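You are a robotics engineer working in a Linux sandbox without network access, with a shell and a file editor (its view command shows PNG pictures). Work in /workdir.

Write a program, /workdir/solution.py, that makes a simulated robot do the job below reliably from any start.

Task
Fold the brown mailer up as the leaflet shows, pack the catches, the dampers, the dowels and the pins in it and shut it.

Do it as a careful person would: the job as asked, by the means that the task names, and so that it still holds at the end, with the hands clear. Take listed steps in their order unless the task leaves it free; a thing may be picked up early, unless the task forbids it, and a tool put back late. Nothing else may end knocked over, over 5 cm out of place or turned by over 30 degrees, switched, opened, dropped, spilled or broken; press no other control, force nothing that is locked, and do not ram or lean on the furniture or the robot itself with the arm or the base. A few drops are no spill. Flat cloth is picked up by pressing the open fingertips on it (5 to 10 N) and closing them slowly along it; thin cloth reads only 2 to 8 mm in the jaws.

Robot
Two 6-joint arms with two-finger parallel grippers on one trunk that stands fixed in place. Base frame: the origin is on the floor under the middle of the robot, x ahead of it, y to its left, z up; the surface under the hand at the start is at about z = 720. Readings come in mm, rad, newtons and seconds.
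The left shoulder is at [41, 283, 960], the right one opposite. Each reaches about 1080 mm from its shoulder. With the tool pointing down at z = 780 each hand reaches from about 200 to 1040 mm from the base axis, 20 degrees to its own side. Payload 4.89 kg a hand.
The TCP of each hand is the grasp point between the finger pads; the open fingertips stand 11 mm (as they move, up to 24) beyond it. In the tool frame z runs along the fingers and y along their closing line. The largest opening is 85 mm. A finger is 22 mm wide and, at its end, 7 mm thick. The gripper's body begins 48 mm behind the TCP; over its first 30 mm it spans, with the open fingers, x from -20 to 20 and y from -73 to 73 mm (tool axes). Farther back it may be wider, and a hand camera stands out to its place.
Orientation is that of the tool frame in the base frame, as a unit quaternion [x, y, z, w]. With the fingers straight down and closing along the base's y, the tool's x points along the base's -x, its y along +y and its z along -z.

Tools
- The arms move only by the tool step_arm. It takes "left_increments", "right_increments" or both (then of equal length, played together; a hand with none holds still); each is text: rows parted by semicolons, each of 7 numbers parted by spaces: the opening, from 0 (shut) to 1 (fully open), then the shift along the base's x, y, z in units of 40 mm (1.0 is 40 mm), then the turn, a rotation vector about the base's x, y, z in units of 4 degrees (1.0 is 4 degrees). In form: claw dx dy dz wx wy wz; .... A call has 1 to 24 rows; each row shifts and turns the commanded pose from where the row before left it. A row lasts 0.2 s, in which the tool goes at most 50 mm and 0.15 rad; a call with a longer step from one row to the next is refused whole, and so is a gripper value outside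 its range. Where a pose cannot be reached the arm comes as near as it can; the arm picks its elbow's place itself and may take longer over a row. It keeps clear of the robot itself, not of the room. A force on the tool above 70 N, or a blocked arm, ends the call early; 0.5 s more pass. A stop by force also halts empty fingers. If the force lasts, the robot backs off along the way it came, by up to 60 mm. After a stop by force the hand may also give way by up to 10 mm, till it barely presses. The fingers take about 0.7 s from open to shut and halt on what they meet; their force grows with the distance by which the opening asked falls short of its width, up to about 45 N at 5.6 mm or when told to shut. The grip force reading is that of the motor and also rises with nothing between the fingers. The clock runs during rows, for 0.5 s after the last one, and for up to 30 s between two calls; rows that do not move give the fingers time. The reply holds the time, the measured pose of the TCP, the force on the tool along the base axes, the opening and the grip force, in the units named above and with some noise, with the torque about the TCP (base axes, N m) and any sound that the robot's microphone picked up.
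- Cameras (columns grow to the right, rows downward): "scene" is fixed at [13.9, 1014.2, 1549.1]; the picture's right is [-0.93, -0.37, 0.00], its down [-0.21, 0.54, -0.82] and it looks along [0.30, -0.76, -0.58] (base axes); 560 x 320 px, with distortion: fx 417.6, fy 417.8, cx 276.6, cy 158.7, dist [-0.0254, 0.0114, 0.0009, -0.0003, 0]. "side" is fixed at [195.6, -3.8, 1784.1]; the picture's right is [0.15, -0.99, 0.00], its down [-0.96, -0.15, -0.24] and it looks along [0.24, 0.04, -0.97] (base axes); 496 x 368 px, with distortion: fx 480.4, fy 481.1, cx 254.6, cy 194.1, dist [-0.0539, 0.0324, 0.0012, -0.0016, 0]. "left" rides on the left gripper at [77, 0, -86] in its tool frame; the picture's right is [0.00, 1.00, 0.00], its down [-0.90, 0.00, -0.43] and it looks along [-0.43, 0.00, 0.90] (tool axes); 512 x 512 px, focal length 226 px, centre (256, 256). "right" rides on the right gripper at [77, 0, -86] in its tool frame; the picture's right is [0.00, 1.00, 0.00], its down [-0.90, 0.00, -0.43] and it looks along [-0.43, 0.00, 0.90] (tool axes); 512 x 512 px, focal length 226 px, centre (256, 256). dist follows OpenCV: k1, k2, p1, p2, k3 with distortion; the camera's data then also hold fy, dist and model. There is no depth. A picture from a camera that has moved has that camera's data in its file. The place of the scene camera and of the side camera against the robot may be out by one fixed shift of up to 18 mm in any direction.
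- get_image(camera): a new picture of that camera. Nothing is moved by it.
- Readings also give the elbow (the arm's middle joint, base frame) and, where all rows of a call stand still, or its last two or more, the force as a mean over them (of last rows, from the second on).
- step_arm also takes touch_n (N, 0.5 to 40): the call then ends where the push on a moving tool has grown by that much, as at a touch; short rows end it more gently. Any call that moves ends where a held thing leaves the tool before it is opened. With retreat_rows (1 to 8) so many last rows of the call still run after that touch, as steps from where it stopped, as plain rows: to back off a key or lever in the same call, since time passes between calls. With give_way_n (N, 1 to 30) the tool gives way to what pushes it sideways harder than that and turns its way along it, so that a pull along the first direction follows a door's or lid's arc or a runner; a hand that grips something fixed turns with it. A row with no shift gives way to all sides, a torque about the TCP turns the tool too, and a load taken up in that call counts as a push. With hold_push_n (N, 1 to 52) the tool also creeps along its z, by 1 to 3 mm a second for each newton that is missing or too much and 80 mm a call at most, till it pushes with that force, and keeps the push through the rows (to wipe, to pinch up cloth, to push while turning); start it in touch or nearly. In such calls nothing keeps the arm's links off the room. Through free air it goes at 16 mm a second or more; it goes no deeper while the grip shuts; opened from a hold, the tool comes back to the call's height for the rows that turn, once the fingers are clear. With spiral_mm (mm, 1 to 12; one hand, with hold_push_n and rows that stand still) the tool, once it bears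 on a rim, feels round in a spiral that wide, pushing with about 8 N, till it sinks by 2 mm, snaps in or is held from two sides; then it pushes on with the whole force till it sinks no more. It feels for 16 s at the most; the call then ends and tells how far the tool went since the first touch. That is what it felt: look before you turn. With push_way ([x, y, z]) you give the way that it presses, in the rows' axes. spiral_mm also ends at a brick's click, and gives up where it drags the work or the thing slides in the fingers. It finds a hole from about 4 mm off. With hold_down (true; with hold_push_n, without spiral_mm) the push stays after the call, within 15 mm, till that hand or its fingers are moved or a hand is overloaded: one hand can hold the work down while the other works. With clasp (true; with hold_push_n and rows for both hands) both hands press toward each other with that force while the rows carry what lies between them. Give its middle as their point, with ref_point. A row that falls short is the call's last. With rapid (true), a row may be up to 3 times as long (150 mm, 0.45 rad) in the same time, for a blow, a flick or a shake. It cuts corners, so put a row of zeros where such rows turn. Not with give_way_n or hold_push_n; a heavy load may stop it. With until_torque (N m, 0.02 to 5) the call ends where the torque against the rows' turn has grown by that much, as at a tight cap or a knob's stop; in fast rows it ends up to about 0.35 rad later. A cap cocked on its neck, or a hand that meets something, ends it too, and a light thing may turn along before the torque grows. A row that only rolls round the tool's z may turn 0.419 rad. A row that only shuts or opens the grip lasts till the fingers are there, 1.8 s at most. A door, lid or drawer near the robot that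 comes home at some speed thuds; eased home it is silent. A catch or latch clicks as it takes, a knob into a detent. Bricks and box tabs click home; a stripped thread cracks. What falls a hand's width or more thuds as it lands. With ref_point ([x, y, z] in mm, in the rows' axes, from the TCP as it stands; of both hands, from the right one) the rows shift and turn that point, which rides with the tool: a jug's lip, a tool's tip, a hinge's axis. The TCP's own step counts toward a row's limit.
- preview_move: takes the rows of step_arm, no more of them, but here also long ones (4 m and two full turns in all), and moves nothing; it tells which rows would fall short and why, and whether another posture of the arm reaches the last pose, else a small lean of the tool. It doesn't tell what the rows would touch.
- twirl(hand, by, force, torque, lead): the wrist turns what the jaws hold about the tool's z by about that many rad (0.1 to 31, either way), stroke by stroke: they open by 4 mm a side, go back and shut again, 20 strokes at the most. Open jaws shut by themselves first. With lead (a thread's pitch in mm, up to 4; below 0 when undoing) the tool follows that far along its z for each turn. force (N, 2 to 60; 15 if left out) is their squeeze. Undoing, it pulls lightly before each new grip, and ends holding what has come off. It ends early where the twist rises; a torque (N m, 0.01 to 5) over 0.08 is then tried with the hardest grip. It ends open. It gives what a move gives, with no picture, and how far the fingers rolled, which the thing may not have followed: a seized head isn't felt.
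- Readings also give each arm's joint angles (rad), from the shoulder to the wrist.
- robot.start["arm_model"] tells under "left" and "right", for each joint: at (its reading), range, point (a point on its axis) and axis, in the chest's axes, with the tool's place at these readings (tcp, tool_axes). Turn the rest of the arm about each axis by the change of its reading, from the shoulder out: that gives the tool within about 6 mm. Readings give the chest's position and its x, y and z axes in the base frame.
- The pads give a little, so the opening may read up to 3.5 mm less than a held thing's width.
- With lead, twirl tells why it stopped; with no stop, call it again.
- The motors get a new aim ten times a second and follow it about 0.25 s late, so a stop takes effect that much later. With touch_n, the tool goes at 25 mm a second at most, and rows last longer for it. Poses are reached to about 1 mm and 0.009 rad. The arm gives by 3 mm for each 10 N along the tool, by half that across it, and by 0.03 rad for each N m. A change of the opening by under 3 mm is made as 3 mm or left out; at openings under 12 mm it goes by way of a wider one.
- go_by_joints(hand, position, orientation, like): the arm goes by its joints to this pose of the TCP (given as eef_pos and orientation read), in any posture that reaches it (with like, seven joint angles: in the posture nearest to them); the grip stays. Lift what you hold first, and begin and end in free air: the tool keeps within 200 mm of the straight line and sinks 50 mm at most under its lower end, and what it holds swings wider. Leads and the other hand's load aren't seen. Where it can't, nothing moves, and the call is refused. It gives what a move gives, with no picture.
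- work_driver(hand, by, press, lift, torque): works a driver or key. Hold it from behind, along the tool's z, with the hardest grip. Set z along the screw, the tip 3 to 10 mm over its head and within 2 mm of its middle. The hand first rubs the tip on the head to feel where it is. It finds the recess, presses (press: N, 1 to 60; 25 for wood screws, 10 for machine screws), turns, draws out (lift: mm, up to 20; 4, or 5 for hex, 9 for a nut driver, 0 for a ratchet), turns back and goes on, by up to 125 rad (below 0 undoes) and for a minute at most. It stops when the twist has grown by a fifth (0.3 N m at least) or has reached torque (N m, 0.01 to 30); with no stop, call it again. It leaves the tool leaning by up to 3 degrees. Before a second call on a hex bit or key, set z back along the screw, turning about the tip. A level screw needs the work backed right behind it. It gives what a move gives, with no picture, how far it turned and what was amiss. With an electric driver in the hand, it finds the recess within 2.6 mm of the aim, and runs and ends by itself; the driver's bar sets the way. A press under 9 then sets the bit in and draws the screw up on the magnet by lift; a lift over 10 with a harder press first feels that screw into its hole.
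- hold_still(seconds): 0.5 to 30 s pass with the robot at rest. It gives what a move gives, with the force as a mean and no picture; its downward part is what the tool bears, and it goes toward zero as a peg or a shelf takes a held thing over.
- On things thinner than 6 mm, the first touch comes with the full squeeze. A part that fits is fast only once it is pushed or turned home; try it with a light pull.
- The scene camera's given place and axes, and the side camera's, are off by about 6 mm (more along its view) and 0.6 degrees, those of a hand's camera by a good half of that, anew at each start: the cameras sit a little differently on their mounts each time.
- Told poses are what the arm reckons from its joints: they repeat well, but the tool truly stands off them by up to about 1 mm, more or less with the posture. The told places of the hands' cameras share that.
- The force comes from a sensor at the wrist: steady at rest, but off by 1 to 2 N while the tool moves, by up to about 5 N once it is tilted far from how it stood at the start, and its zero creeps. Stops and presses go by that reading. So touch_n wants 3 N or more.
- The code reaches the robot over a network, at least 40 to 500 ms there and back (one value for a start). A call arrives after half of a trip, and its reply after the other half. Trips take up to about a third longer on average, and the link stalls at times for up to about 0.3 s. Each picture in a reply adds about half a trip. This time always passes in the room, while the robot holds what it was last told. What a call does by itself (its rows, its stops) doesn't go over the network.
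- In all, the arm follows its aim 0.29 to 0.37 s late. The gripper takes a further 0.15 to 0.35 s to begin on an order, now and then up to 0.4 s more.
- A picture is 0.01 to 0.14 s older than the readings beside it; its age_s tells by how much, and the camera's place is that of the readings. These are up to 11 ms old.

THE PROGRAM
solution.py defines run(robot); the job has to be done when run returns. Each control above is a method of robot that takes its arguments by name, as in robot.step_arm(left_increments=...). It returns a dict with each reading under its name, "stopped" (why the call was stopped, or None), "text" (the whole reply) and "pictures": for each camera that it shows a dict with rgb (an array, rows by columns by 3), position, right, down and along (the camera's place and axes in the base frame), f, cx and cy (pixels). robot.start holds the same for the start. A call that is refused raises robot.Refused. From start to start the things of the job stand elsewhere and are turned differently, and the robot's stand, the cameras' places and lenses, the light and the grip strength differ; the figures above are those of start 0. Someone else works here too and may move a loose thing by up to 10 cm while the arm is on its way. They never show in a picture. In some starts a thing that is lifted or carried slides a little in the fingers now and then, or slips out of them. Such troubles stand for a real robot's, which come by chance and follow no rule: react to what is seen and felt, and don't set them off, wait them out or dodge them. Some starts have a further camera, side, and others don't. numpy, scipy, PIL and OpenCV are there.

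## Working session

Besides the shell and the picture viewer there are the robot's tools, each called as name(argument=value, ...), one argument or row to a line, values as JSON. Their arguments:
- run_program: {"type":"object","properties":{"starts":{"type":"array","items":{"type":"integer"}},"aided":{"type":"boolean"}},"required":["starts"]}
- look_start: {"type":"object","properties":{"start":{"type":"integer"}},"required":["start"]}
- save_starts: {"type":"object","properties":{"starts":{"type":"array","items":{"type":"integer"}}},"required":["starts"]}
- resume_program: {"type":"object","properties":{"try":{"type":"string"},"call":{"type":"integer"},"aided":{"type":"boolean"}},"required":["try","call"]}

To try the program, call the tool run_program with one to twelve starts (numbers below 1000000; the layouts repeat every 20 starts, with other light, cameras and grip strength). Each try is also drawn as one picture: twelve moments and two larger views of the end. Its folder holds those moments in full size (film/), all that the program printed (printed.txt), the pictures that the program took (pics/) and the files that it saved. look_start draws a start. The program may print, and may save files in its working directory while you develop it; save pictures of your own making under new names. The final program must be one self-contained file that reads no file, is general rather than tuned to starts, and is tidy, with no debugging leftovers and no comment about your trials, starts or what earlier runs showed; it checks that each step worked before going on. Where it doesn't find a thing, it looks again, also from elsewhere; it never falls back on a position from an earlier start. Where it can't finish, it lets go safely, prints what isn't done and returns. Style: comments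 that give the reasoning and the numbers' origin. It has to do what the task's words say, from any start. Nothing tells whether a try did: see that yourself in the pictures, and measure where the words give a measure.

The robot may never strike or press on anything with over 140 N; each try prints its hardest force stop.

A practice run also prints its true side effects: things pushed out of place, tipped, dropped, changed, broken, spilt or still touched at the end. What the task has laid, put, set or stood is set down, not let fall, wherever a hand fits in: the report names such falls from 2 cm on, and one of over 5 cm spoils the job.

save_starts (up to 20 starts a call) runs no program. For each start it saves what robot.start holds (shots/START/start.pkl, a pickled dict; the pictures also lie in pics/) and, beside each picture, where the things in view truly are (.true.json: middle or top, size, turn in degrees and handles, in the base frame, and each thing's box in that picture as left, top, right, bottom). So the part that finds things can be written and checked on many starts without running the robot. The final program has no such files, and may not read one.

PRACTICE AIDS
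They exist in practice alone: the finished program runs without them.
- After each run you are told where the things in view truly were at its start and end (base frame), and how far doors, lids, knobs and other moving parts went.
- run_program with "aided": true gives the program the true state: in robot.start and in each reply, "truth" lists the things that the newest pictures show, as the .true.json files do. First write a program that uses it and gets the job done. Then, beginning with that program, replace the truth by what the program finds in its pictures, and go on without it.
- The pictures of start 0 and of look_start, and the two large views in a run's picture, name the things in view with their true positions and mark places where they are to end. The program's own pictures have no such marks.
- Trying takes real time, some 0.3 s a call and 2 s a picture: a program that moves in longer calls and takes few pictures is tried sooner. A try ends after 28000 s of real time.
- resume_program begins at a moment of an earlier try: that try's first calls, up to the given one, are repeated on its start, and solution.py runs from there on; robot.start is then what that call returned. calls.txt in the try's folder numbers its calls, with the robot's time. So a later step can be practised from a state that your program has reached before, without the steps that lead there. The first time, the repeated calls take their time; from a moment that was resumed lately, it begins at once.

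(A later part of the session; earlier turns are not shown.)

```bash
cd /workdir; cat src/d_fold.py
```

```text
# ---------------------------------------------------------------- folding, packing and shutting

HINGE = vec(54, BOARD / 2)    # (y, z) of the back wall's crease
LID_HINGE = vec(54, 56.6)     # the lid's crease, once the back wall stands
SKIN = BALL + BOARD / 2       # from the middle of a fingertip to the middle of the board that it touches
PUSH = 45                     # the x at which the lid is pushed: near the hand that holds, or the mailer would turn
GRIP = 25                     # the x at which the front wall is taken: clear of its thumb notch
HOLD = 35                     # the same where the other hand works inside the mailer, and needs room
RUN_UP = 20                   # the jaws reach their full squeeze on thin board if they shut in one go from this far
FIRM = 10                     # the least squeeze that keeps the board from turning between the pads


def front_edge(back, front=0):
    """The front wall's edge while the back wall lies flat and the two creases stand at these angles."""
    return vec(GRIP, *(HINGE + polar(108, 180 - back) + polar(55, 180 - back - front)))


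class Job(Scene):
    """The steps of the leaflet. Each is written for the right side, and mirrored by the hand's side s."""

    def __init__(self, robot):
        super().__init__(robot)
        self.rolled, self.locked = set(), set()               # the sides that have been begun, and those finished
        self.clicks_due = {}                                  # the count of clicks at which each side is home

    def angle(self, name, side=None): return self.state.get((name, side) if side else name, 0)

    def recognise(self, shots, state, folded):
        """Fit the mailer to the pictures, beginning with this state, and keep the result if they bear it out."""
        cards = [shot.card for shot in shots]
        # Creases that are held or locked at exactly 90 degrees stay so; the others may be off by a few.
        slack = {**PLACE, **{name: 4 for name in MAILER.panels if name != 'floor' and state.get(name) != 90}}
        state = fit(MAILER, state, slack, shots, cards, (12, 6))[0]
        for name in folded:
            state[name] = scan_fold(shots, state, name, range(0, 126, 5))
        state, tally = fit(MAILER, state, slack, shots, cards, (7, 4, 3), .3 * (len(shots) - 1))
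        trace(self, 'look', tally, shots, state)  #D
        if agreement(tally) > .6:
            self.state = state
        return agreement(tally) > .6

    def look(self, folded=(), hands=None):
        """Find the mailer anew with the free hands. folded gives the angles expected of creases just worked."""
        hands = hands or [hand for hand in self.hands if hand is not self.holder]
        expected = {**self.state, **dict(folded)}
        # At the first place the camera stands over the mailer's middle line, and sees past the ears of both walls.
        for x, y, z, lean in ((200, 77, 190, 30), (180, 40, 290, 15)):
            for hand in hands:
                hand.to(self.box, (hand.side * x, y, z), -90, (hand.side * lean, 0), 0, END).wait()
            self.rig.run()
            shots = self.rig.shoot(*hands)
            # If it isn't where it was, someone may have moved it by up to 100 mm.
            if (self.recognise(shots, expected, folded)
                    or self.recognise(shots, search_mailer(shots, expected, 140, 50), folded)):
                return shots
        raise Snag('the mailer is not where and as it should be')

    def press(self, hand, place, spin, lean, newtons):
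        """Bear down on a place with the shut fingers. The arm gives by 1 mm for 3 N along the tool, or 6 N across."""
        box, place = self.box, vec(*place)
        hand.to(box, place + (0, 0, 20), spin, lean, 0, TIP).wait(3).run().tare()
        hand.to(box, place + (0, 0, 9), speed=25).to(box, place + (0, 0, 2), speed=6).rest()
        for _ in range(5):
            x, y, z = hand.force(box)
            if abs(z - newtons) < 3 and math.hypot(x, y) < 2.5:
                break
            hand.by(box, (x / 6, y / 6, (z - newtons) / 3) if z > 2 else (0, 0, -4), speed=6).rest()
        rep(hand, box, 'press')  #D
        need(hand.force(box)[2] > newtons / 2 and hand.at(box)[2] > place[2] - 2, 'found nothing to press on')

    def pinched(self, hand, what):
        """Check that the jaws hold one layer of board, not none and not two. A slack grip is taken anew."""
        for _ in range(3):
            if hand.squeeze < FIRM:
                print('SLACK', what, hand.squeeze, hand.width)  #D
                hand.wait(2, RUN_UP).wait(4, 0).run()
        rep(hand, self.box, what)  #D
        need(BOARD - 1.2 < hand.width < 2 * BOARD - .5, 'did not get hold of the ' + what)

    # ------------------------------------------------------------ the back and front walls

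    def lift_front(self):
        """Nothing gets under flat board. So one hand pins the back wall, and a pad of the other lifts the front edge
        by friction, far enough to leave the crease between them bent."""
        box, hand, w = self.box, self.right, 60
        self.left.to(box, (GRIP - 10, 72, 80), 180, (-30, 0), 0, TIP)
        hand.to(box, (GRIP, -117, 80), 0, (0, -4), w, (0, w / 2 + BALL, reach(w) - BALL)).run()
        self.press(self.left, (GRIP - 10, 72, BOARD), 180, (-30, 0), 20)
        hand.to(box, (GRIP, -117, 9)).wait(3).run().tare()
        hand.to(box, (GRIP, -117, 1.8), speed=5).rest()
        z = hand.at(box)[2] - 1
        rep(hand, box, 'table')  #D
        # With the tip pressed on the table, so that it can't ride over, feel for the edge at -109.
        for y in np.arange(-114, -102, .7):
            if hand.to(box, (GRIP, y, z), speed=5).rest().force(box)[1] < -7:
                break
        rep(hand, box, 'edge')  #D
        # The push grows to about 14 N as the crease stiffens, and the pad leans back to stay under the edge.
        for back in np.interp(np.arange(1, 31), range(0, 31, 6), (0, 2, 6, 12, 18, 25)):
            inward = y + 109 + np.interp(back, (2, 20), (0, 5))
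            place = front_edge(back, min(.45 * back, 9)) + (0, *polar(inward, -1.2 * back)) + (0, 0, z - .5)
            hand.to(box, place, lean=(0, -np.interp(back, (.5, 6), (4, 34))), speed=12, rate=15)
        hand.rest()
        rep(hand, box, 'lifted')  #D
        need(hand.force(box)[1] < -4, 'the front edge slipped off the finger')
        hand.to(box, (GRIP, -130, 30), speed=40)

    def fold_back(self):
        """Fold the back wall upside down: wall and lid stay on the table, and the floor is turned over them."""
        if self.stands:
            return
        self.lay_out()
        self.lift_front()
        box, hand, w = self.box, self.right, 50
        hand.to(box, (GRIP, -122, 14), 0, (0, -34), w, (0, w / 2, reach(w) - 12), 60)
        for back in range(4, 56, 3):
            hand.to(box, front_edge(back, 3), speed=50)
        # The fingers go 63 mm in, past the front wall onto the floor, so that the front crease is held flat.
        hand.to(box, front_edge(55), lean=(0, -35), point=(0, (w - BOARD) / 2, 24 - 63), speed=40)
        hand.to(box, front_edge(55), w=RUN_UP, point=(0, (RUN_UP - BOARD) / 2, 24 - 63), steps=4).wait()
        hand.to(box, front_edge(55), w=0, point=(0, 0, 24 - 63), speed=30).wait(4).run()
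        self.pinched(hand, 'floor')
        self.left.by(box, (0, 0, 12), speed=30).by(box, (-80, 40, 40)).to(box, (-300, 0, 200), -90, (0, 0)).run()
        # 135 degrees is as far as it goes, for the ears then meet the sides. That needs room from the leaflet.
        hand.to(box, (GRIP, 54, 1), lean=(0, 0), point=(0, 0, 124)).to(box, (GRIP, -20, 1), speed=60)
        hand.to(box, (GRIP, -20, .5), lean=(0, 45), rate=25).rest()
        self.pinched(hand, 'floor')
        hand.to(box, (GRIP, -20, 1.5), lean=(0, 0)).to(box, (GRIP, 54, 1.5), speed=60)
        # Take hold of the front wall alone, and lay the floor down by it: the back wall and the lid rise.
        hand.wait(3, RUN_UP).settle().to(box, (GRIP, 54, 109.5), point=(0, 0, 44), speed=60).wait(5, 0).run()
        self.pinched(hand, 'front wall')
        for back in range(85, -1, -5):
            lean = 0, np.interp(back, (0, 50, 90), (-10, -40, 0))
            hand.to(box, (GRIP, *(HINGE + polar(108, 180 - back))), lean=lean, speed=60)
        # With the floor on the table, tilting the hand bends the front wall to 135 degrees too.
        stand = self.stand
        hand.to(stand, (GRIP, -54, 2), 0, (0, 0), speed=60).to(stand, (GRIP, -54, .5), lean=(0, 45), rate=25).wait()
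        hand.to(stand, (GRIP, -54, .5), lean=(0, 0)).rest()
        self.pinched(hand, 'front wall')
        self.holder = hand
        self.state.update(stand.state, front=90)
        self.look({'back': 65})
        need(self.stands, 'the back wall does not stand')

    def pinch_front(self, hand):
        """Hold the mailer by its front wall, upright and pressed lightly on the table."""
        box, s = self.box, hand.side
        y = min(-62, -41 - 55 * cos(self.angle('front')))     # the outer pad passes 9 mm outside the leaning wall
        hand.to(box, (s * HOLD, y, 95), -90 + 90 * s, (s * 15, 0), 44, END).settle()
        hand.to(box, (s * HOLD, y, 35), speed=60).to(box, (s * HOLD, -59, 22), speed=60)
        hand.to(box, (s * HOLD, -54, 22), w=RUN_UP, steps=3).wait(4, 0)
        hand.by(box, (0, 0, -.7)).rest()
        self.pinched(hand, 'front wall')
        self.holder, self.state['front'] = hand, 90

    def astray(self, distance, angle):
        box, stand = self.box, self.stand
        return math.dist(box.origin, stand.origin) > distance or abs(wrap(box.yaw - stand.yaw)) > angle

    def hold_front(self, hand):
        """Make this hand the holder, and bring the mailer back to its stand if it has wandered."""
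        if self.holder is hand:
            return
        if self.holder:
            self.let_go()
        self.pinch_front(hand)
        s, stand = hand.side, self.stand
        if self.astray(15, 4):
            hand.to(stand, (s * HOLD, -54, 21.5), -90 + 90 * s, (s * 15, 0), speed=50, rate=15).rest()
            self.state.update(stand.state)
            self.look()

    def let_go(self, next_holder=None):
        """Let go of the front wall. It springs back to 68 degrees, unless a locked side holds its ear."""
        hand, self.holder = self.holder, next_holder
        hand.point = vec(*END)
        hand.wait(4, 36).settle().by(self.box, (hand.side * 15, -5, 80))
        hand.to(self.box, (hand.side * 220, -20, 200), -90, (0, 0)).run()
        self.look({'front': 88 if self.locked else 68})

    def fetch_back(self):
        """Return the open tray to its stand if it has been moved: farther off, the leaning hands run out of reach."""
        if self.astray(35, 8) and self.angle('lid') < 30:
            self.hold_front(self.right)
            self.let_go()

    # ------------------------------------------------------------ the ears and the sides

    def fold_ears(self, hand):
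        """Wipe both ears of one side round to 165 degrees with the shut fingers, so that they stay square.

        An ear that stood out farther would overhang the side and bear it down. With a lean of 50 degrees the hand's
        upper knuckle passes 20 mm outside the lid's wing."""
        s = hand.side
        for t, name in ((-1, 'front ear'), (1, 'back ear')):
            if self.angle(name, s) < 55:
                self.hold_front(hand.other)
                box, wall = self.box, 90 if t < 0 else self.angle('back')
                hand.to(box, (s * 210, t * 90, 70), -90, (s * 50, 0), 0, KNOB).settle().to(box, (s * 133, t * 88, 24))
                # The finger's middle goes round 34 mm from the ear's crease and 14 behind its face; the wall may lean.
                for a in np.linspace(-10, 165, 19):
                    u, v = polar(34, a) + polar(14, a - 90)
                    hand.to(box, (s * (95 + u), t * (54 + (20 * cos(wall) - v) / sin(wall)), 24), speed=40)
                hand.wait().to(box, (s * 72, t * 8, 30), speed=80).to(box, (s * 100, t * 8, 85), speed=100)
                hand.to(box, (s * 200, t * 8, 85))
        self.look({('front ear', s): 88, ('back ear', s): 88})
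        need(min(self.angle('front ear', s), self.angle('back ear', s)) >= 55, 'an ear is not folded in')

    def raise_side(self, hand):
        """The holder lifts the front edge, and the back edge stays down. That lets a finger under a side.

        Pushed up to 95 degrees, the side keeps about 40: enough to get the jaws round it later."""
        s, holder = hand.side, hand.other
        if self.angle('outer', s) > 31:
            return
        self.hold_front(holder)
        box, y = self.box, -34
        hand.to(box, (s * 245, y, 50), -90, (s * 45, 0), 0, KNOB).settle().to(box, (s * 235, y, 13), speed=60).run()
        # 42 mm leave 30 under the side, for a finger that is 22 high. The wall tilts along, to spare its crease,
        # and the mailer comes forward, to keep the sinking lid off the leaflet.
        crease, lift, tilt = vec(0, -54, 0), vec(0, -8, 42), vec(-10, 0, 0)
        holder.by(box, lift, speed=50).swing(box, crease + lift, tilt).rest()
        peek(self, 'rock'); rep(holder, box)  #D
        hand.to(box, (s * 198, y, 15), speed=60).run()
        holder.swing(box, crease + lift, -tilt).by(box, -lift, speed=50)
        hand.wait(3)
        # The shut fingers, 20 mm thick, swing up behind the side, 92 mm from its crease.
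        for a in range(15, 96, 5):
            x, z = (98, BOARD / 2) + polar(92, a) + polar(10 + BOARD / 2, a - 90)
            hand.to(box, (s * x, y, z), speed=50)
        hand.wait().to(box, (s * 200, y, 110), speed=80).run()
        self.look({('outer', s): 40})
        need(self.angle('outer', s) > 31, 'a side wall has not risen')

    def hold_lid(self, hand):
        """Take the sagging lid by its flap and bring it upright, and the back wall with it."""
        box, s, x = self.box, hand.side, hand.side * 50
        y, z = box.into(MAILER.outlines(self.state)[list(MAILER.panels).index('flap')][4])[1:] - HINGE
        sag = math.degrees(math.atan2(z, y))
        print('sag', sag)  #D

        def on_lid(r, a): return (x, *(HINGE + polar(r, a)))

        # The flap ends 210 mm from the back wall's crease. The open jaws come over it, draw it up, and shut on the lid.
        hand.to(box, (s * 200, 60, 260), -90 + 90 * s, (0, 10), 60, END)
        hand.to(box, on_lid(235, sag), lean=(0, 15)).settle()
        hand.to(box, on_lid(180, sag), speed=80).to(box, on_lid(175, 75), speed=60)
        hand.to(box, on_lid(150, 75), w=30, steps=4).to(box, on_lid(150, 75), w=RUN_UP, steps=2).wait(5, 0)
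        hand.swing(box, (0, *HINGE), (15, 0, 0)).rest().tare().by(box, (0, 0, -4), speed=6).rest()
        self.pinched(hand, 'lid')
        hand.hold_down(12)                                    # 4 N of friction, for a push of 3 at the front corner
        self.state.update(back=89, lid=0, flap=0)

    def span(self, hand, inner, outer, steps=None):
< truncated lines 257-344 >
...and):
            self.raise_side(hand)
        if self.locked:
            self.hold_front(other)
            self.roll_side(hand)
        else:
            need(not self.sprung(hand), 'both sides have sprung open')
            self.hold_front(hand)
            self.hold_lid(other)
            self.let_go(other)
            self.roll_side(hand)
            self.holder = None
            other.wait(4, 40).settle().by(self.box, (0, 0, 75)).to(self.box, (-s * 120, -62, 230), lean=(-s * 15, 0))
            self.pinch_front(other)
        hand.point = vec(*END)
        hand.wait(6, 14).wait(2, 24).settle().by(self.box, (0, 0, 66))

    def lock_side(self, hand):
        """Close a side, unless its tabs keep it upright already, and press it home."""
        s = hand.side
        if s in self.locked:
            return
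        home = self.clicks_due.setdefault(s, self.rig.clicks + 2)
        if self.angle('outer', s) < 80:
            self.close_side(hand)
        self.hold_front(hand.other)
        # The tabs click 8 degrees short of square; a second press, a little aside on the narrow top, seats the wall.
        for k, (x, y) in enumerate(((93, -10), (95, 5), (93.5, 22), (93.5, -28))):
            if k < 2 or self.rig.clicks < home:
                self.press_top(hand, x, y)
                peek(self, 'top')  #D
        hand.to(self.box, (s * 200, -10, 130))
        need(self.rig.clicks >= home, 'the tabs have not clicked home')
        self.locked.add(s)
        self.state.update({(name, s): 90 for name in ('outer', 'top', 'inner', 'front ear', 'back ear')})
        self.look({'back': 88})

    def lock_sides(self):
        """A side that has sprung open comes last, when the other one keeps the front and back wall upright for it."""
        for hand in sorted((self.right, self.left), key=self.sprung):
            self.lock_side(hand)

    # ------------------------------------------------------------ the cartons

    def put_in(self, hand, carton):
        """The cartons lie in one layer, two by two. Open fingers don't fit between them and the walls, so each is
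        let go with the fingertips just over its neighbours, 8 mm above the floor."""
        box, (x, y) = self.box, carton.slot
        u, v, z = hand.aim(box)
        if not carton.base:
            # Low over the table, and round the wings, which reach out to 133.
            s = math.copysign(1, u)
            if v > 0:
                hand.to(box, (s * max(abs(u), 235), v, z)).to(box, (s * 230, 0, z), -90, (0, -15))
            if v > 0 or abs(u) > 165:
                hand.to(box, (s * 165, -15, z), -90, (0, -15))
        hand.by(box, (0, 0, WALL + 20 - z), speed=100).to(box, (x, y - 6, WALL + 20), -90, (0, -15), speed=235)
        if fault(self, hand, carton): return  #D
        need(self.carry(hand.to(box, (x, y, 50), speed=60), carton), 'lost the ' + carton.name)
        self.set_down(hand.to(box, (x, y, 19.5), speed=20), carton.length + 4).by(box, (0, -20, 80))

    def lay_flat(self, hand, carton):
        """Set a carton that stands on an end or a side down beside the mailer, tilted so far that it settles flat."""
        box, x, z = self.box, hand.side * 230, WALL + carton.height
        hand.by(box, (0, 0, z - hand.aim(box)[2]), speed=100).to(box, (x, 0, z), -90, (0, -15))
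        hand.to(box, (x, 0, 70), lean=(0, 45)).to(box, (x, 0, 50), speed=60)
        need(self.carry(hand, carton), 'lost the ' + carton.name)
        self.set_down(hand.to(box, (x, 0, 16), speed=20), carton.span + 20, 4).by(box, (0, 0, 80))

    def topple(self, hand, carton):
        """Stroke inward over a side wall. That lays down a carton that stands or leans there: a tall one is pushed,
        and one that is level with the wall is dragged by its top, 18 mm till it tips."""
        box, (x, y, _) = self.box, self.box.into(carton.frame.origin)
        s, y, z = math.copysign(1, x), np.clip(y, -36, 24), np.clip(carton.top, 54, WALL + 1)
        hand.to(box, (s * 135, y, 130), -90, (0, -15), 0, END).settle().to(box, (s * 135, y, WALL + 6), speed=80).run()
        hand.to(box, (s * 83, y, WALL + 6), speed=25).to(box, (s * 82, y, z + 1.5), speed=6)
        hand.to(box, (s * 50, y, z - 1), speed=15).to(box, (s * 35, y, 44), speed=15).wait().run(touch_n=25)
        hand.by(box, (0, 0, 80))

    def make_room(self, hand, carton):
        """Shift the mailer away from a carton that has come to lie too near it for the hand."""
        shift = -math.copysign(80, self.box.into(carton.frame.origin)[0])
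        self.rise(hand).run()
        self.stand = Frame(*self.box.out((shift, 0, 0))[:2], -90)
        self.hold_front(hand.other)
        self.let_go()

    def seated(self, carton):
        """Does it lie flat in its slot? 9 mm off, it would come under a wing or the flap."""
        off = self.box.into(carton.frame.origin)[:2] - carton.slot
        square = abs(sin(carton.frame.yaw - self.box.yaw)) < .25
        return carton.height == carton.HEIGHT and square and np.abs(off).max() < 9

    def pack(self, carton):
        """Bring a carton to its slot, from wherever and however it lies, and see it there."""
        if self.holder:
            self.let_go()
        self.fetch_back()
        taken = False
        for _ in range(6):
            hand = self.spot(carton)
            # One that has fallen in is set down anew. If the fingers can't get at it, it may stay if it lies low.
            if carton.base == BOARD and (taken and self.seated(carton) or carton.tries > 1 and carton.top < 45):
                if carton.name in NEW: print(self.box.into(SEEN[carton.name]['centre']) - (*carton.slot, 0), SEEN[carton.name]['tilt'])  #D
                hand.to(self.box, (hand.side * 230, -30, 190), -90, speed=220, rate=40)
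                return
            approach = (self.hand_balls(self.grip_frame(carton), 15, (0, 0, carton.grip + z)) for z in (0, 52))
            if not carton.base and not all(map(self.clears_mailer, approach)):
                self.make_room(hand, carton)
                continue
            carton.tries += carton.base == BOARD
            self.look(hands=[hand.other])
            taken = self.take(hand, carton, 15)
            if taken:
                (self.put_in if carton.height == carton.HEIGHT else self.lay_flat)(hand, carton)
            elif carton.base:
                self.topple(hand, carton)
        raise Snag('the %s do not come to their place' % carton.name)

    # ------------------------------------------------------------ the lid

    def fold_wing(self, hand, gap):
        """The front finger wipes the wing round, and the jaws then clamp it back against the lid, to this gap."""
        box, s, w, z = self.box, hand.side, 40, 112
        hand.to(box, (s * 200, 100, 190), -90 + 90 * s, (s * 55, 0), w, (0, 0, reach(w))).settle()
        hand.to(box, (s * 120, 95, z))
        for a in range(-10, 101, 10):
            x, y = (87, 54 + w / 2 + BALL) + polar(30, -a) + polar(10, 90 - a)
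            hand.to(box, (s * x, y, z), speed=40)
        hand.wait().to(box, (s * 58, 49, z), speed=40).wait().to(box, (s * 58, 42.5, z), w=26, steps=3).wait()
        hand.to(box, (s * 58, 54 + BOARD / 2 - max(gap, BOARD) / 2, z), w=gap, steps=5).wait(4).run()
        rep(hand, box, 'wing')  #D
        need(hand.width < 14, 'a wing does not fold back')    # doubled back, lid and wing are 8 to 10 mm thick

    def fold_lid(self):
        """The wings go to 170 degrees, to stand square. The flap gets 112: its spring then keeps the lid shut."""
        left, right = self.hands
        self.look({'lid': self.angle('lid')})
        self.fetch_back()
        box = self.box
        # The flap is folded second, so if it is bent the right wing is too, and then needs no hold on the lid.
        straight = self.angle('flap') < 20
        if straight:
            up = polar(1, self.angle('back') + self.angle('lid'))
            left.to(box, (-120, 40, 260), 180, (-15, 0), 50, END).to(box, (-40, *(LID_HINGE + 195 * up))).settle()
            left.to(box, (-10, *(LID_HINGE + 130 * up)), speed=80).to(box, (-10, 54, 148), speed=60)
            left.wait(6, 0).by(box, (0, 0, -1.5)).rest()
            self.pinched(left, 'lid')
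        self.fold_wing(right, 0)
        if straight:
            left.wait(4, 40).settle().by(box, (-25, 0, 95)).run()
        # The right hand's clamp now holds the lid and bears the mailer down, while the left wipes the flap forward.
        right.by(box, (0, 0, -1.5))
        left.to(box, (0, 85, 250), 180, (-15, 0), 0, TIP).settle().to(box, (0, 70, 197), speed=80)
        for a in range(0, 113, 8):
            left.to(box, (0, *((54, 161.2) + polar(36, 90 + a) + polar(SKIN, a))), speed=30)
        left.wait().to(box, (0, 10, 240), speed=80).to(box, (-200, 60, 250))
        self.fold_wing(left, 10)
        for hand in self.hands:
            hand.wait(4, 24)
        self.rig.run()
        for hand in self.hands:
            hand.wait()
        self.rig.run()
        for hand in self.hands:
            hand.resync().by(box, (hand.side * 82, 0, 57), speed=80)
        self.look({('wing', -1): 95, ('wing', 1): 100, 'flap': 55})
        need(min(self.angle('wing', -1), self.angle('wing', 1)) > 84, 'a wing would meet its wall')
        need(self.angle('flap') > 35, 'the flap is not bent')

    def square_wing(self, hand):
        """The right wing was clamped hard to hold the lid, and has kept 104 degrees. Its crease is stiff enough to stay
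        where a fingertip, which comes in under the flap, puts it."""
        box, z = self.box, 108
        x, y = (87, 54) + polar(36, -95) - (6.5 + BOARD / 2, 0)      # 6.5: half of the shut fingertips
        hand.to(box, (0, -30, 200), -90, (-35, -35)).to(box, (55, 15, z)).to(box, (x, y, z), speed=20).wait(3)
        hand.to(box, (55, 15, z), speed=60).to(box, (25, -25, z + 12)).to(box, (0, -35, 225))

    def straddle(self, hand, slope, flap, **how):
        """Put the fingertips on the lid and on the flap, 30 mm to either side of their crease."""
        crease = LID_HINGE + polar(104.6, 180 - slope)
        a = crease + polar(30, -slope) + polar(SKIN, 90 - slope)
        b = crease + polar(30, 180 - slope + flap) + polar(SKIN, 90 - slope + flap)
        w, lean = np.linalg.norm(a - b) - 2 * BALL, slope - flap / 2
        return hand.to(self.box, (PUSH, *(a + b) / 2), 180, (0, lean), w, (0, 0, reach(w) - BALL), **how)

    def shut(self):
        """One hand holds the mailer down. The other lowers the lid, with the flap bent to 113 degrees, at which its
        edge passes 8 mm behind the front wall. slope is the lid's angle over the tray."""
        self.fetch_back()
        box, hand = self.box, self.left
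        slope = min(90, 180 - self.angle('back') - self.angle('lid'))

        def push_lid(slope, lean, above=0, **how):
            place = LID_HINGE + polar(74.6, 180 - slope) + polar(SKIN, 90 - slope) + polar(above, 90 - lean)
            far_tip = 0, hand.w / 2 + BALL, reach(hand.w) - BALL
            return hand.to(box, (PUSH, *place), 180, (0, lean), point=far_tip, **how)

        tucked = slope < 28                                   # lower than that, the flap's edge is inside already
        if not tucked:
            self.right.to(box, (200, -30, 150), -90, (40, 0), 0, TIP)
            hand.to(box, (-120, 0, 235), -90, (-20, 0), 0, END)
            self.press(self.right, (93.8, -30, WALL), -90, (40, 0), 18)
        if slope > 80:
            self.square_wing(hand)
        hand.to(box, (-100, 20, 240), 180, (0, 10), 80, END)
        lean = min(25, slope)
        push_lid(slope + 3, lean, 190 - 1.2 * slope).settle()
        push_lid(slope + 3, lean, 15, speed=80)
        if not tucked:
            # The far finger first draws the lid forward: at the upright lid a straddling hand would be out of reach.
            # The near finger rises meanwhile, so as to come down on the flap's face and not on its edge.
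            drawn = min(slope, 56)
            for slope, lean in np.linspace((slope, lean), (drawn, drawn - 12), 12):
                push_lid(slope, lean, speed=40)
            peek(self, 'drawn'); rep(hand, box); rep(self.right, box)  #D
            self.straddle(hand, slope, 25, steps=4).wait(3)
            self.straddle(hand, slope, 45, steps=3).wait()
            self.straddle(hand, slope, 70, steps=3).wait()
            peek(self, '70'); rep(hand, box); rep(self.right, box)  #D
            self.straddle(hand, slope - 2, 92, steps=4).wait(3)
            self.straddle(hand, slope - 4, 113, steps=4).wait(4).run()
            peek(self, 'bent'); rep(hand, box)  #D
            need(hand.width < hand.w + 2.5, 'the flap does not bend')
            for slope in np.linspace(slope - 6, 22, 10):
                self.straddle(hand, slope, 113, steps=1 if slope > 40 else 2)
            hand.rest()
            peek(self, 'in'); rep(hand, box)  #D
            need(hand.at(box)[2] - hand.aim(box)[2] < 3.5, 'the flap has not entered')
            # The holding finger overhangs its wall by 2 or 3 mm, and would be in the way of the lid's edge.
            self.right.by(box, (0, 0, 8), speed=30).by(box, (60, 0, 60)).run()
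            peek(self, 'free'); rep(hand, box)  #D
        # From here the finger on the lid pushes alone.
        for slope in np.linspace(slope - 1, 0, 8):
            push_lid(slope, 0, speed=20, rate=25)
        hand.wait().by(box, (0, 0, -3), speed=5).rest()
        rep(hand, box, 'shut')  #D
        hand.by(box, (0, 0, 60), speed=40).run()
        shots = self.look({'flap': 89, 'lid': 89})
        if self.angle('lid') > 70:
            self.state['lid'] = lid_angle(shots, self.state)
        print('lid', self.angle('lid'))  #D
        need(self.angle('lid') > 87, 'the lid does not stay shut')

    # ------------------------------------------------------------ after a snag

    def release(self):
        """Let go of whatever is held, and draw both hands back and up. A carton is set down first."""
        self.holder = None
        for hand in self.hands:
            hand.path, hand.point = [], vec(*END)
        for hand in self.hands:
            hand.resync()
            if hand.loaded and hand.squeeze > 12:
                hand.by(BASE, (0, 0, min(0, 4 - hand.aim(BASE)[2])), speed=20).wait().run(touch_n=6)
            hand.loaded = False
            hand.wait(5, min(hand.width + 16, 85) if hand.width > 1 else 0).settle()
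            if hand.aim(BASE)[2] < 170:
                hand.by(BASE, -60 * hand.R[:, 2], speed=60)   # back along the fingers, out from under any overhang
            self.rise(hand, 80).run()

    def recover(self):
        """Clear the hands, and see how things stand."""
        self.release()
        if self.stands:
            loose = {name: angle for name, angle in self.state.items() if name in MAILER.panels and 20 < angle != 90}
            self.look({'front': 88 if self.locked else 68, **loose})
        elif self.bench:
            self.review()
```

```bash
cd /workdir; sed -n 250,350p src/d_fold.py; cat src/e_main.py; cat src/z_dev.py; cat src/mk.py
```

```text
        hand.to(box, on_lid(150, 75), w=30, steps=4).to(box, on_lid(150, 75), w=RUN_UP, steps=2).wait(5, 0)
        hand.swing(box, (0, *HINGE), (15, 0, 0)).rest().tare().by(box, (0, 0, -4), speed=6).rest()
        self.pinched(hand, 'lid')
        hand.hold_down(12)                                    # 4 N of friction, for a push of 3 at the front corner
        self.state.update(back=89, lid=0, flap=0)

    def span(self, hand, inner, outer, steps=None):
        """Put the ends of the two pads at these places."""
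        s, jaw = hand.side, vec(*outer) - inner
        w, skew = np.linalg.norm(jaw), math.degrees(math.atan2(-jaw[1], jaw[0]))
        lean = polar(math.degrees(math.asin(-jaw[2] / w)), -skew) * (s, 1)
        return hand.to(self.box, (inner + jaw / 2) * (s, 1, 1), -90 - s * skew, lean, w, (0, 0, reach(w)), steps=steps)

    def turn_over(self, hand, skew):
        """The inner finger pushes a side up, and its inner wall over the ears. Returns where that finger ends."""
        s, y, jaw = hand.side, -10, vec(56, 0, -16)
        need(self.angle('outer', s) > 28, 'the side has sunk')
        self.rolled.add(s)
        self.span(hand, vec(228, y, 110), (228, y, 110) + jaw).settle()
        self.span(hand, vec(228, y, 26), (228, y, 26) + jaw, 5)
        # The side reaches 114 mm from its crease. The finger's sloping back pushes it up from below that edge.
        for a in range(24, 91, 3):
            if a > 45:
                # The outer finger swings clear of the front wall, which leans out by 25 mm, or else of the side.
                y, jaw = (y - 17 / 15, jaw + vec(-45, -65, -20) / 15) if skew else (y, jaw + vec(14, 0, -10) / 15)
            offset = np.interp(a, (30, 90), (14, 19)), np.interp(a, (30, 90), (-18, -26))
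            x, z = (98, BOARD / 2) + polar(114, a) + offset
            self.span(hand, vec(x, y, z), (x, y, z) + jaw, 2 if a == 24 else 1)
        # Once the outer wall stands against the ears, the inner wall turns on about the wall's top.
        for a in range(95, 136 if skew else 171, 5):
            radius, behind = np.interp(a, (90, 135, 170), (33, 30, 37)), np.interp(a, (90, 135, 170), (19, 12, 5))
            x, z = (95, 56.6) + polar(radius, a) + polar(behind, a - 90)
            self.span(hand, vec(x, y, z), (x, y, z) + jaw, 1)
        hand.wait()
        return vec(x, y, z)

    def push_back(self, hand):
        """A side that has sprung open is still curled over the ears, so the outer finger alone can stand it up."""
        y, jaw = -10, vec(50, 0, -50)
        self.span(hand, vec(160, y, 110), (160, y, 110) + jaw).settle()
        for a in range(35, 91, 5):
            x, z = (98 + BOARD / 2, BOARD / 2) + polar(47, a)
            self.span(hand, (x, y, z) - jaw, (x, y, z), 8 if a == 35 else 1)
        peek(self, 'pushed', 'side', 'scene', hand.name); rep(hand, self.box)  #D
        return vec(60, y, 68)

    def push_corner(self, hand, inner):
        """With the jaws skew, the outer pad pushes the front wall upright and backs the outer wall at the same time."""
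        self.span(hand, inner + (0, 19, 0), (91, -56, 46), 10).rest()
        self.span(hand, vec(70, 0, 66), (92.4, -57, 44), 8).rest()
        self.span(hand, vec(64, -4, 42), (92.6, -57.5, 40), 6).rest()
        peek(self, 'deeper'); rep(hand, self.box)  #D
        # The pad, 22 mm wide, rolls round the corner till the jaws are square to the wall.
        for skew, along, z in ((50, -5, 32), (40, 1, 30), (30, 7, 30), (15, 13, 30), (0, 19, 30)):
            out = polar(1, -skew)
            outer = (99.35, -55) + polar(along, 90 - skew) - (.5 + max(0, along - 11) * sin(skew) / cos(skew)) * out
            inner = outer - out * (outer[0] + 11 * sin(skew) - 74) / cos(skew)
            self.span(hand, vec(*inner, z), (*outer, z), 4)

    def roll_side(self, hand):
        """Roll a side over its ears and clamp it. They pass under its top only if the front and back wall are upright.

        On the first side the other hand holds the back; on the second that is held already, and it holds the front."""
        s, box, first = hand.side, self.box, not self.locked
        inner = self.push_back(hand) if self.sprung(hand) else self.turn_over(hand, first)
        self.state.update({('outer', s): 50, ('top', s): 42, ('inner', s): 60})      # as it springs open if this fails
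        if first:
            self.push_corner(hand, inner)
        else:
            self.span(hand, inner, (99, -10, 49), 5).wait(4)
            self.span(hand, vec(64, -10, 42), (99, -10, 40), 6).rest()
            rep(hand, box, 'deeper')  #D
            self.span(hand, vec(74, -10, 30), (99, -10, 30), 4)
        # The tabs drag on the floor for the last 20 degrees, so the inner wall is pushed home by its lower edge.
        y = -36 if first else -10
        for inner, outer, z, steps in ((65, 100, 12, 5), (65, 100, 6, 3), (80, 99.5, 6, 6), (91.5, 98, 6, 6)):
            self.span(hand, vec(inner, y, z), (outer, y, z), steps).wait(2 * (z == 6))
        hand.wait(5, 0).run()
        rep(hand, box, 'clamp'); peek(self, 'clamp')  #D
        need(7 < hand.width < 12.5, 'the inner wall has not come down')      # outer wall, ear, inner wall: 9 mm

    def press_top(self, hand, x, y):
        """Press a rolled wall down by 7 mm, or 20 N, to click its tabs into their slots. The hand leans off the lid."""
        box, x = self.box, hand.side * x
        hand.to(box, (x, y, 72), -90, (0, -8 if y < 0 else -20), 0, END).wait(3).settle().tare()
        hand.to(box, (x, y, 61), speed=20).to(box, (x, y, 51), speed=5).rest()
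        rep(hand, box, 'top')  #D
        hand.by(box, (0, 0, 25), speed=60).run()

    def sprung(self, hand): return hand.side in self.rolled and self.angle('outer', hand.side) < 80

    def close_side(self, hand):
        """Roll a side in. Its two tabs drop into their slots only while the front wall is upright."""
        s, other = hand.side, hand.other
        if not self.sprung(hand):
            self.raise_side(hand)
        if self.locked:
            self.hold_front(other)
            self.roll_side(hand)
        else:
            need(not self.sprung(hand), 'both sides have sprung open')


# ---------------------------------------------------------------- the job

def succeeds(name, *actions):
    """Whatever goes wrong, be it a failed check or a refused call, the hands must still get to let go."""
    try:
        for action in actions:
            action()
    except Exception as trouble:
        print('%s: %s' % (name, trouble))
        if not isinstance(trouble, Snag): print('EXC', traceback.format_exc()[-700:])  #D
        print('SNAG'); JOB[0].rig.shoot(); JOB[0].rig.robot.get_image(camera='scene'); peek(JOB[0], 'snag')  #D
        return False
    return True


def run(robot):
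    robot = Spy(robot)  #D
    job = Job(robot)
    left, right = job.hands
    steps = [('finding the things', job.survey),
             ('laying the blank ready', job.lay_out),
             ('raising the back and front walls', job.fold_back),
             ('folding the left ears', partial(job.fold_ears, left)),
             ('folding the right ears', partial(job.fold_ears, right)),
             ('raising the right side', partial(job.raise_side, right)),
             ('raising the left side', partial(job.raise_side, left)),
             ('locking the sides', job.lock_sides),
             *[('packing the ' + carton.name, partial(job.pack, carton)) for carton in job.cartons],
             ('folding the wings and the flap', job.fold_lid),
             ('shutting the lid', job.shut)]
    first = restore(job); JOB.append(job)  #D
    for k, (name, step) in enumerate(steps):
        if k < first: continue  #D
        checkpoint(job, k, name)  #D
        if k >= STOP: return  #D
        # Each step skips what is done already, so it can simply be begun again.
        if not (succeeds(name, step) or any(succeeds(name, job.recover, step) for _ in range(RETRIES))):
            succeeds('letting go', job.release)
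            print('Not done: ' + ', '.join(name for name, _ in steps[k:]))
            return
    print('The mailer is folded, packed and shut.')

# ================================================================ DEV
import pickle, base64, zlib, time, traceback
_log = open('log.txt', 'w')
def print(*a, end='\n'):
    _log.write(' '.join(('%.1f' % x if isinstance(x, float) else str(x)) for x in a) + end); _log.flush()
np.set_printoptions(suppress=True, precision=1, linewidth=200)
JOB = []; SIDE = [True]; CALLS = [0]; SEEN = {}; NEW = set(); AIDED = [False]; NPIC = [0]
class Spy:
    def __init__(self, robot): self.robot = robot; self.start = robot.start; self.Refused = robot.Refused
    def step_arm(self, **k): CALLS[0] += 1; NEW.clear(); return self.robot.step_arm(**k)
    def get_image(self, **k):
        CALLS[0] += 1; r = self.robot.get_image(**k); t = r.get('truth') or []
        for x in (t['things'] if isinstance(t, dict) else t): SEEN[x['name']] = x; NEW.add(x['name']); AIDED[0] = True
        return r
def note(r):
    odd = [l for l in r['text'].split('\n') if l and not l.startswith(('t:', 'left_', 'right_', 'chest', 'left joints', 'right joints', 'stops so'))]
    if odd: print('NOTE #%d' % CALLS[0], re.sub(r'; the commanded pose.*?("|\')', '', str(odd)).replace('the force on the tool changed by as much as was asked', 'touch').replace('stopped in row ', 'r')[:160])
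def short(n): return ''.join(w[0] for w in n.replace('brown mailer ', '').split()).upper()
def abbr(k): return k[0].upper() + k[1] if isinstance(k, str) else 'LR'[k[1] > 0] + ''.join(w[0] for w in k[0].split())
def true_pose():
    a = []; b = []
    for (n, k), p in TRUTHPTS.items():
        t = SEEN.get(('brown mailer ' + n).strip())
        if t and t['name'] in NEW and ((n, k) == ('', 'centre') or k == 'pivot' and n.endswith(('outer wall', 'front wall', 'back wall')) or FLAT[0]):
            q = t['handles'][0] if k == 'h' else t[k]; a.append(complex(*p)); b.append(complex(*q[:2]))
    m = SEEN.get('brown mailer')
    if len(a) < 3: return m and m['name'] in NEW and (*m['centre'][:2], m['yaw'])
    a = np.array(a); b = np.array(b); r = ((b - b.mean()) * np.conj(a - a.mean())).sum(); r /= abs(r); o = b.mean() - r * a.mean()
    return o.real, o.imag, np.degrees(np.angle(r))
FLAT = [True]; LASTEST = {}; LASTTRU = {}
def trace(job, tag, tally, shots, state=None):
    q = state or job.state; FLAT[0] = not any(v for k, v in q.items() if k not in ('x', 'y', 'yaw'))
    t = true_pose() if AIDED[0] else None
    err = t and vec(*Frame(*t).into(Frame.of(q).origin)[:2], wrap(q['yaw'] - t[2]))
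    est = ' '.join('%s%.0f' % (abbr(k), v) for k, v in q.items() if k not in ('x', 'y', 'yaw') and abs(v) > 6 and v != 90 and abs(v - LASTEST.get(k, 0)) > 5); LASTEST.update(q)
    tru = ' '.join('%s%.0f' % (short(n), SEEN[n]['now']) for n in sorted(NEW) if abs(SEEN[n].get('now', 0) - LASTTRU.get(n, 0)) > 3); LASTTRU.update({n: SEEN[n].get('now', 0) for n in NEW})
    print('#%d' % CALLS[0], tag, vec(q['x'], q['y'], q['yaw']), 'ag %.2f' % agreement(tally), '' if err is None else err, est, tru and '| ' + tru)
    ims = []
    for sh in shots[-4:]:
        im = sh.rgb.copy(); im[~sh.seen] = im[~sh.seen] * .7 + (0, 0, 40)
        for o in MAILER.outlines(q): cv2.polylines(im, [np.round(16 * np.clip(sh.project(o), -2000, 2000)).astype('i4')], True, (0, 255, 255), 1, cv2.LINE_AA, 4)
        ims.append(im[:400])
    cv2.imwrite('fit_%03d.jpg' % CALLS[0], np.hstack(ims)[:, :, ::-1])
    pickle.dump((q, [(sh.hand.name, sh.hand.mount, sh.hand.grey, sh.position, sh.axes, sh.f, cv2.imencode('.png', sh.rgb)[1], np.packbits(sh.seen)) for sh in shots], {n: SEEN[n] for n in NEW}), open('fit_%03d.pkl' % CALLS[0], 'wb'))
def trace_carton(job, c, tag=""):
    t = SEEN.get(c.name) if c.name in NEW else None
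    print('#%d' % CALLS[0], tag + c.name, 'top %g' % c.top, job.box.into(c.frame.origin)[:2].round(), round(wrap(c.state['yaw'] - job.box.yaw)), 'q %.2f %.2f' % c.quality, vec(*c.frame.into(t['centre']), wrap(t['yaw'] - c.state['yaw']), t['tilt']) if t else '')
def rep(h, X, tag=''):
    print('  ' + h.name[0], tag, h.at(X) - h.aim(X), 'F', h.force(X).round(), h.width, 'g%.0f' % h.squeeze)
def dump(o):
    if isinstance(o, (Hand, Frame, Table, Carton)): return (type(o).__name__, {k: dump(v) for k, v in vars(o).items() if k not in ('rig', 'label', 'probes')})
    return o
def checkpoint(job, i, name):
    print('== %d' % i, name, 'at call', CALLS[0])
    d = {k: dump(v) for k, v in vars(job).items() if k not in ('rig', 'left', 'right', 'hands', 'cartons', 'holder')}
    pickle.dump((CALLS[0], d, [dump(h) for h in job.hands], [c.state for c in job.cartons], job.holder and job.holder.name), open('cp_%d.pkl' % i, 'wb'))
def restore(job):
    if not RESUME: SIDE[0] = 'side' in job.rig.last['pictures']; return 0
    try: job.rig.robot.robot.get_image(camera='side'); CALLS_EXTRA = 1
    except job.rig.robot.Refused: SIDE[0] = False; CALLS_EXTRA = 0
    AIDED[0] = 'truth' in job.rig.last
    def make(o):
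        if isinstance(o, tuple) and o and o[0] in ('Frame', 'Table'):
            x = object.__new__(globals()[o[0]]); vars(x).update({k: make(v) for k, v in o[1].items()}); return x
        return o
    CALLS[0], d, hands, cs, holder = pickle.loads(zlib.decompress(base64.b64decode(RESUME[1])))
    vars(job).update({k: make(v) for k, v in d.items() if k != 'packed'}); CALLS[0] += CALLS_EXTRA
    if 'locked' not in d: job.locked = {s for s in (1, -1) if job.angle('inner', s) == 90}
    job.clicks_due = {}; job.rolled = set(job.locked)
    for h, (_, v) in zip(job.hands, hands): vars(h).update(v)
    for c, s in zip(job.cartons, cs): c.state = s
    job.holder = holder and getattr(job, holder)
    return RESUME[0]
def peek(job, tag, *cams):
    if not AIDED[0]: return
    job.rig.run()
    for c in cams or ('side', 'scene'):
        if c != 'side' or SIDE[0]: job.rig.robot.get_image(camera=c)
    FLAT[0] = job.state.get('back', 0) < 5; t = true_pose()
    print('#%d' % CALLS[0], tag, 'brown mailer' in NEW and SEEN['brown mailer']['tilt'] or '', t and vec(*job.box.into((t[0], t[1], 720))[:2], wrap(t[2] - job.box.yaw)), ' '.join('%s%.0f' % (short(n), SEEN[n]['now']) for n in sorted(NEW) if abs(SEEN[n].get('now', 0) - LASTTRU.get(n, 0)) > 1.5)); LASTTRU.update({n: SEEN[n].get('now', 0) for n in NEW})
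FAULT = {}; SKIP = [False]
def fault(job, hand, carton):
    if carton.name not in FAULT: return
    xf = FAULT.pop(carton.name); box = job.box
    k = next(i for i, (p, R, w) in enumerate(hand.path) if abs(box.into(p + R @ hand.point)[0]) < 170 and box.into(p + R @ hand.point)[2] > 77)
    del hand.path[k + 1:]; hand.p, hand.R, _ = hand.path[k]; s = math.copysign(1, hand.aim(box)[0]); x, y = carton.slot
    hand.to(box, (s * xf, -15 + (y + 9) * (165 - xf) / (165 - abs(x)), 78), speed=100).rest()
    hand.wait(3, min(85, carton.length + 12)).settle()
    if not SKIP[0]: need(job.carry(hand, carton), 'lost (injected)')
    hand.to(box, (-hand.side * 50, -30, 150), -90 + 90 * hand.side, (0, 0), 0, END, rate=40).settle()
    job.rig.shoot(hand); peek(job, 'drop')
    t = SEEN[carton.name]; print('DROP', carton.name, xf, carton.name in NEW, box.into(t['centre']), t['tilt'], wrap(t['yaw'] - box.yaw))
    hand.to(box, (hand.side * 230, -30, 190), -90, speed=220, rate=40)
    return True
def margin(hand, poses):
    m = min(math.dist((p - 266 * R[:, 2])[:2], (60, -420 * hand.side)) for p, R, w in poses)
    if m < 297: print('TIGHT #%d' % (CALLS[0] + 1), hand.name, m)
# mk.py [final] | [from RUN STAGE] [to STAGE]
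import sys,glob,pickle,base64,zlib,re,py_compile
a=sys.argv[1:]; P='/workdir/src/'
s=''.join(open(f).read() for f in sorted(glob.glob(P+'[a-e]_*.py')))
if 'final' in a: s=''.join(l for l in s.splitlines(True) if not l.rstrip().endswith('#D'))
else:
    s+=open(P+'z_dev.py').read()+'TRUTHPTS = %r\n'%{k:tuple(map(float,v.round(1))) for k,v in pickle.load(open('/workdir/dev/truthpts.pkl','rb')).items()}
    r=None
    if 'from' in a:
        run,i=a[a.index('from')+1:][:2]; d=sorted(glob.glob('/workdir/runs/%s*'%run))[-1]; raw=open(d+'/cp_%s.pkl'%i,'rb').read()
        r=(int(i),base64.b64encode(zlib.compress(raw))); print('resume',d.split('/')[-1],'call',pickle.loads(raw)[0])
    s+='RESUME = %r\nSTOP = %d\n'%(r,int(a[a.index('to')+1]) if 'to' in a else 99)
open('/workdir/solution.py','w').write(s); py_compile.compile('/workdir/solution.py',doraise=True)
```

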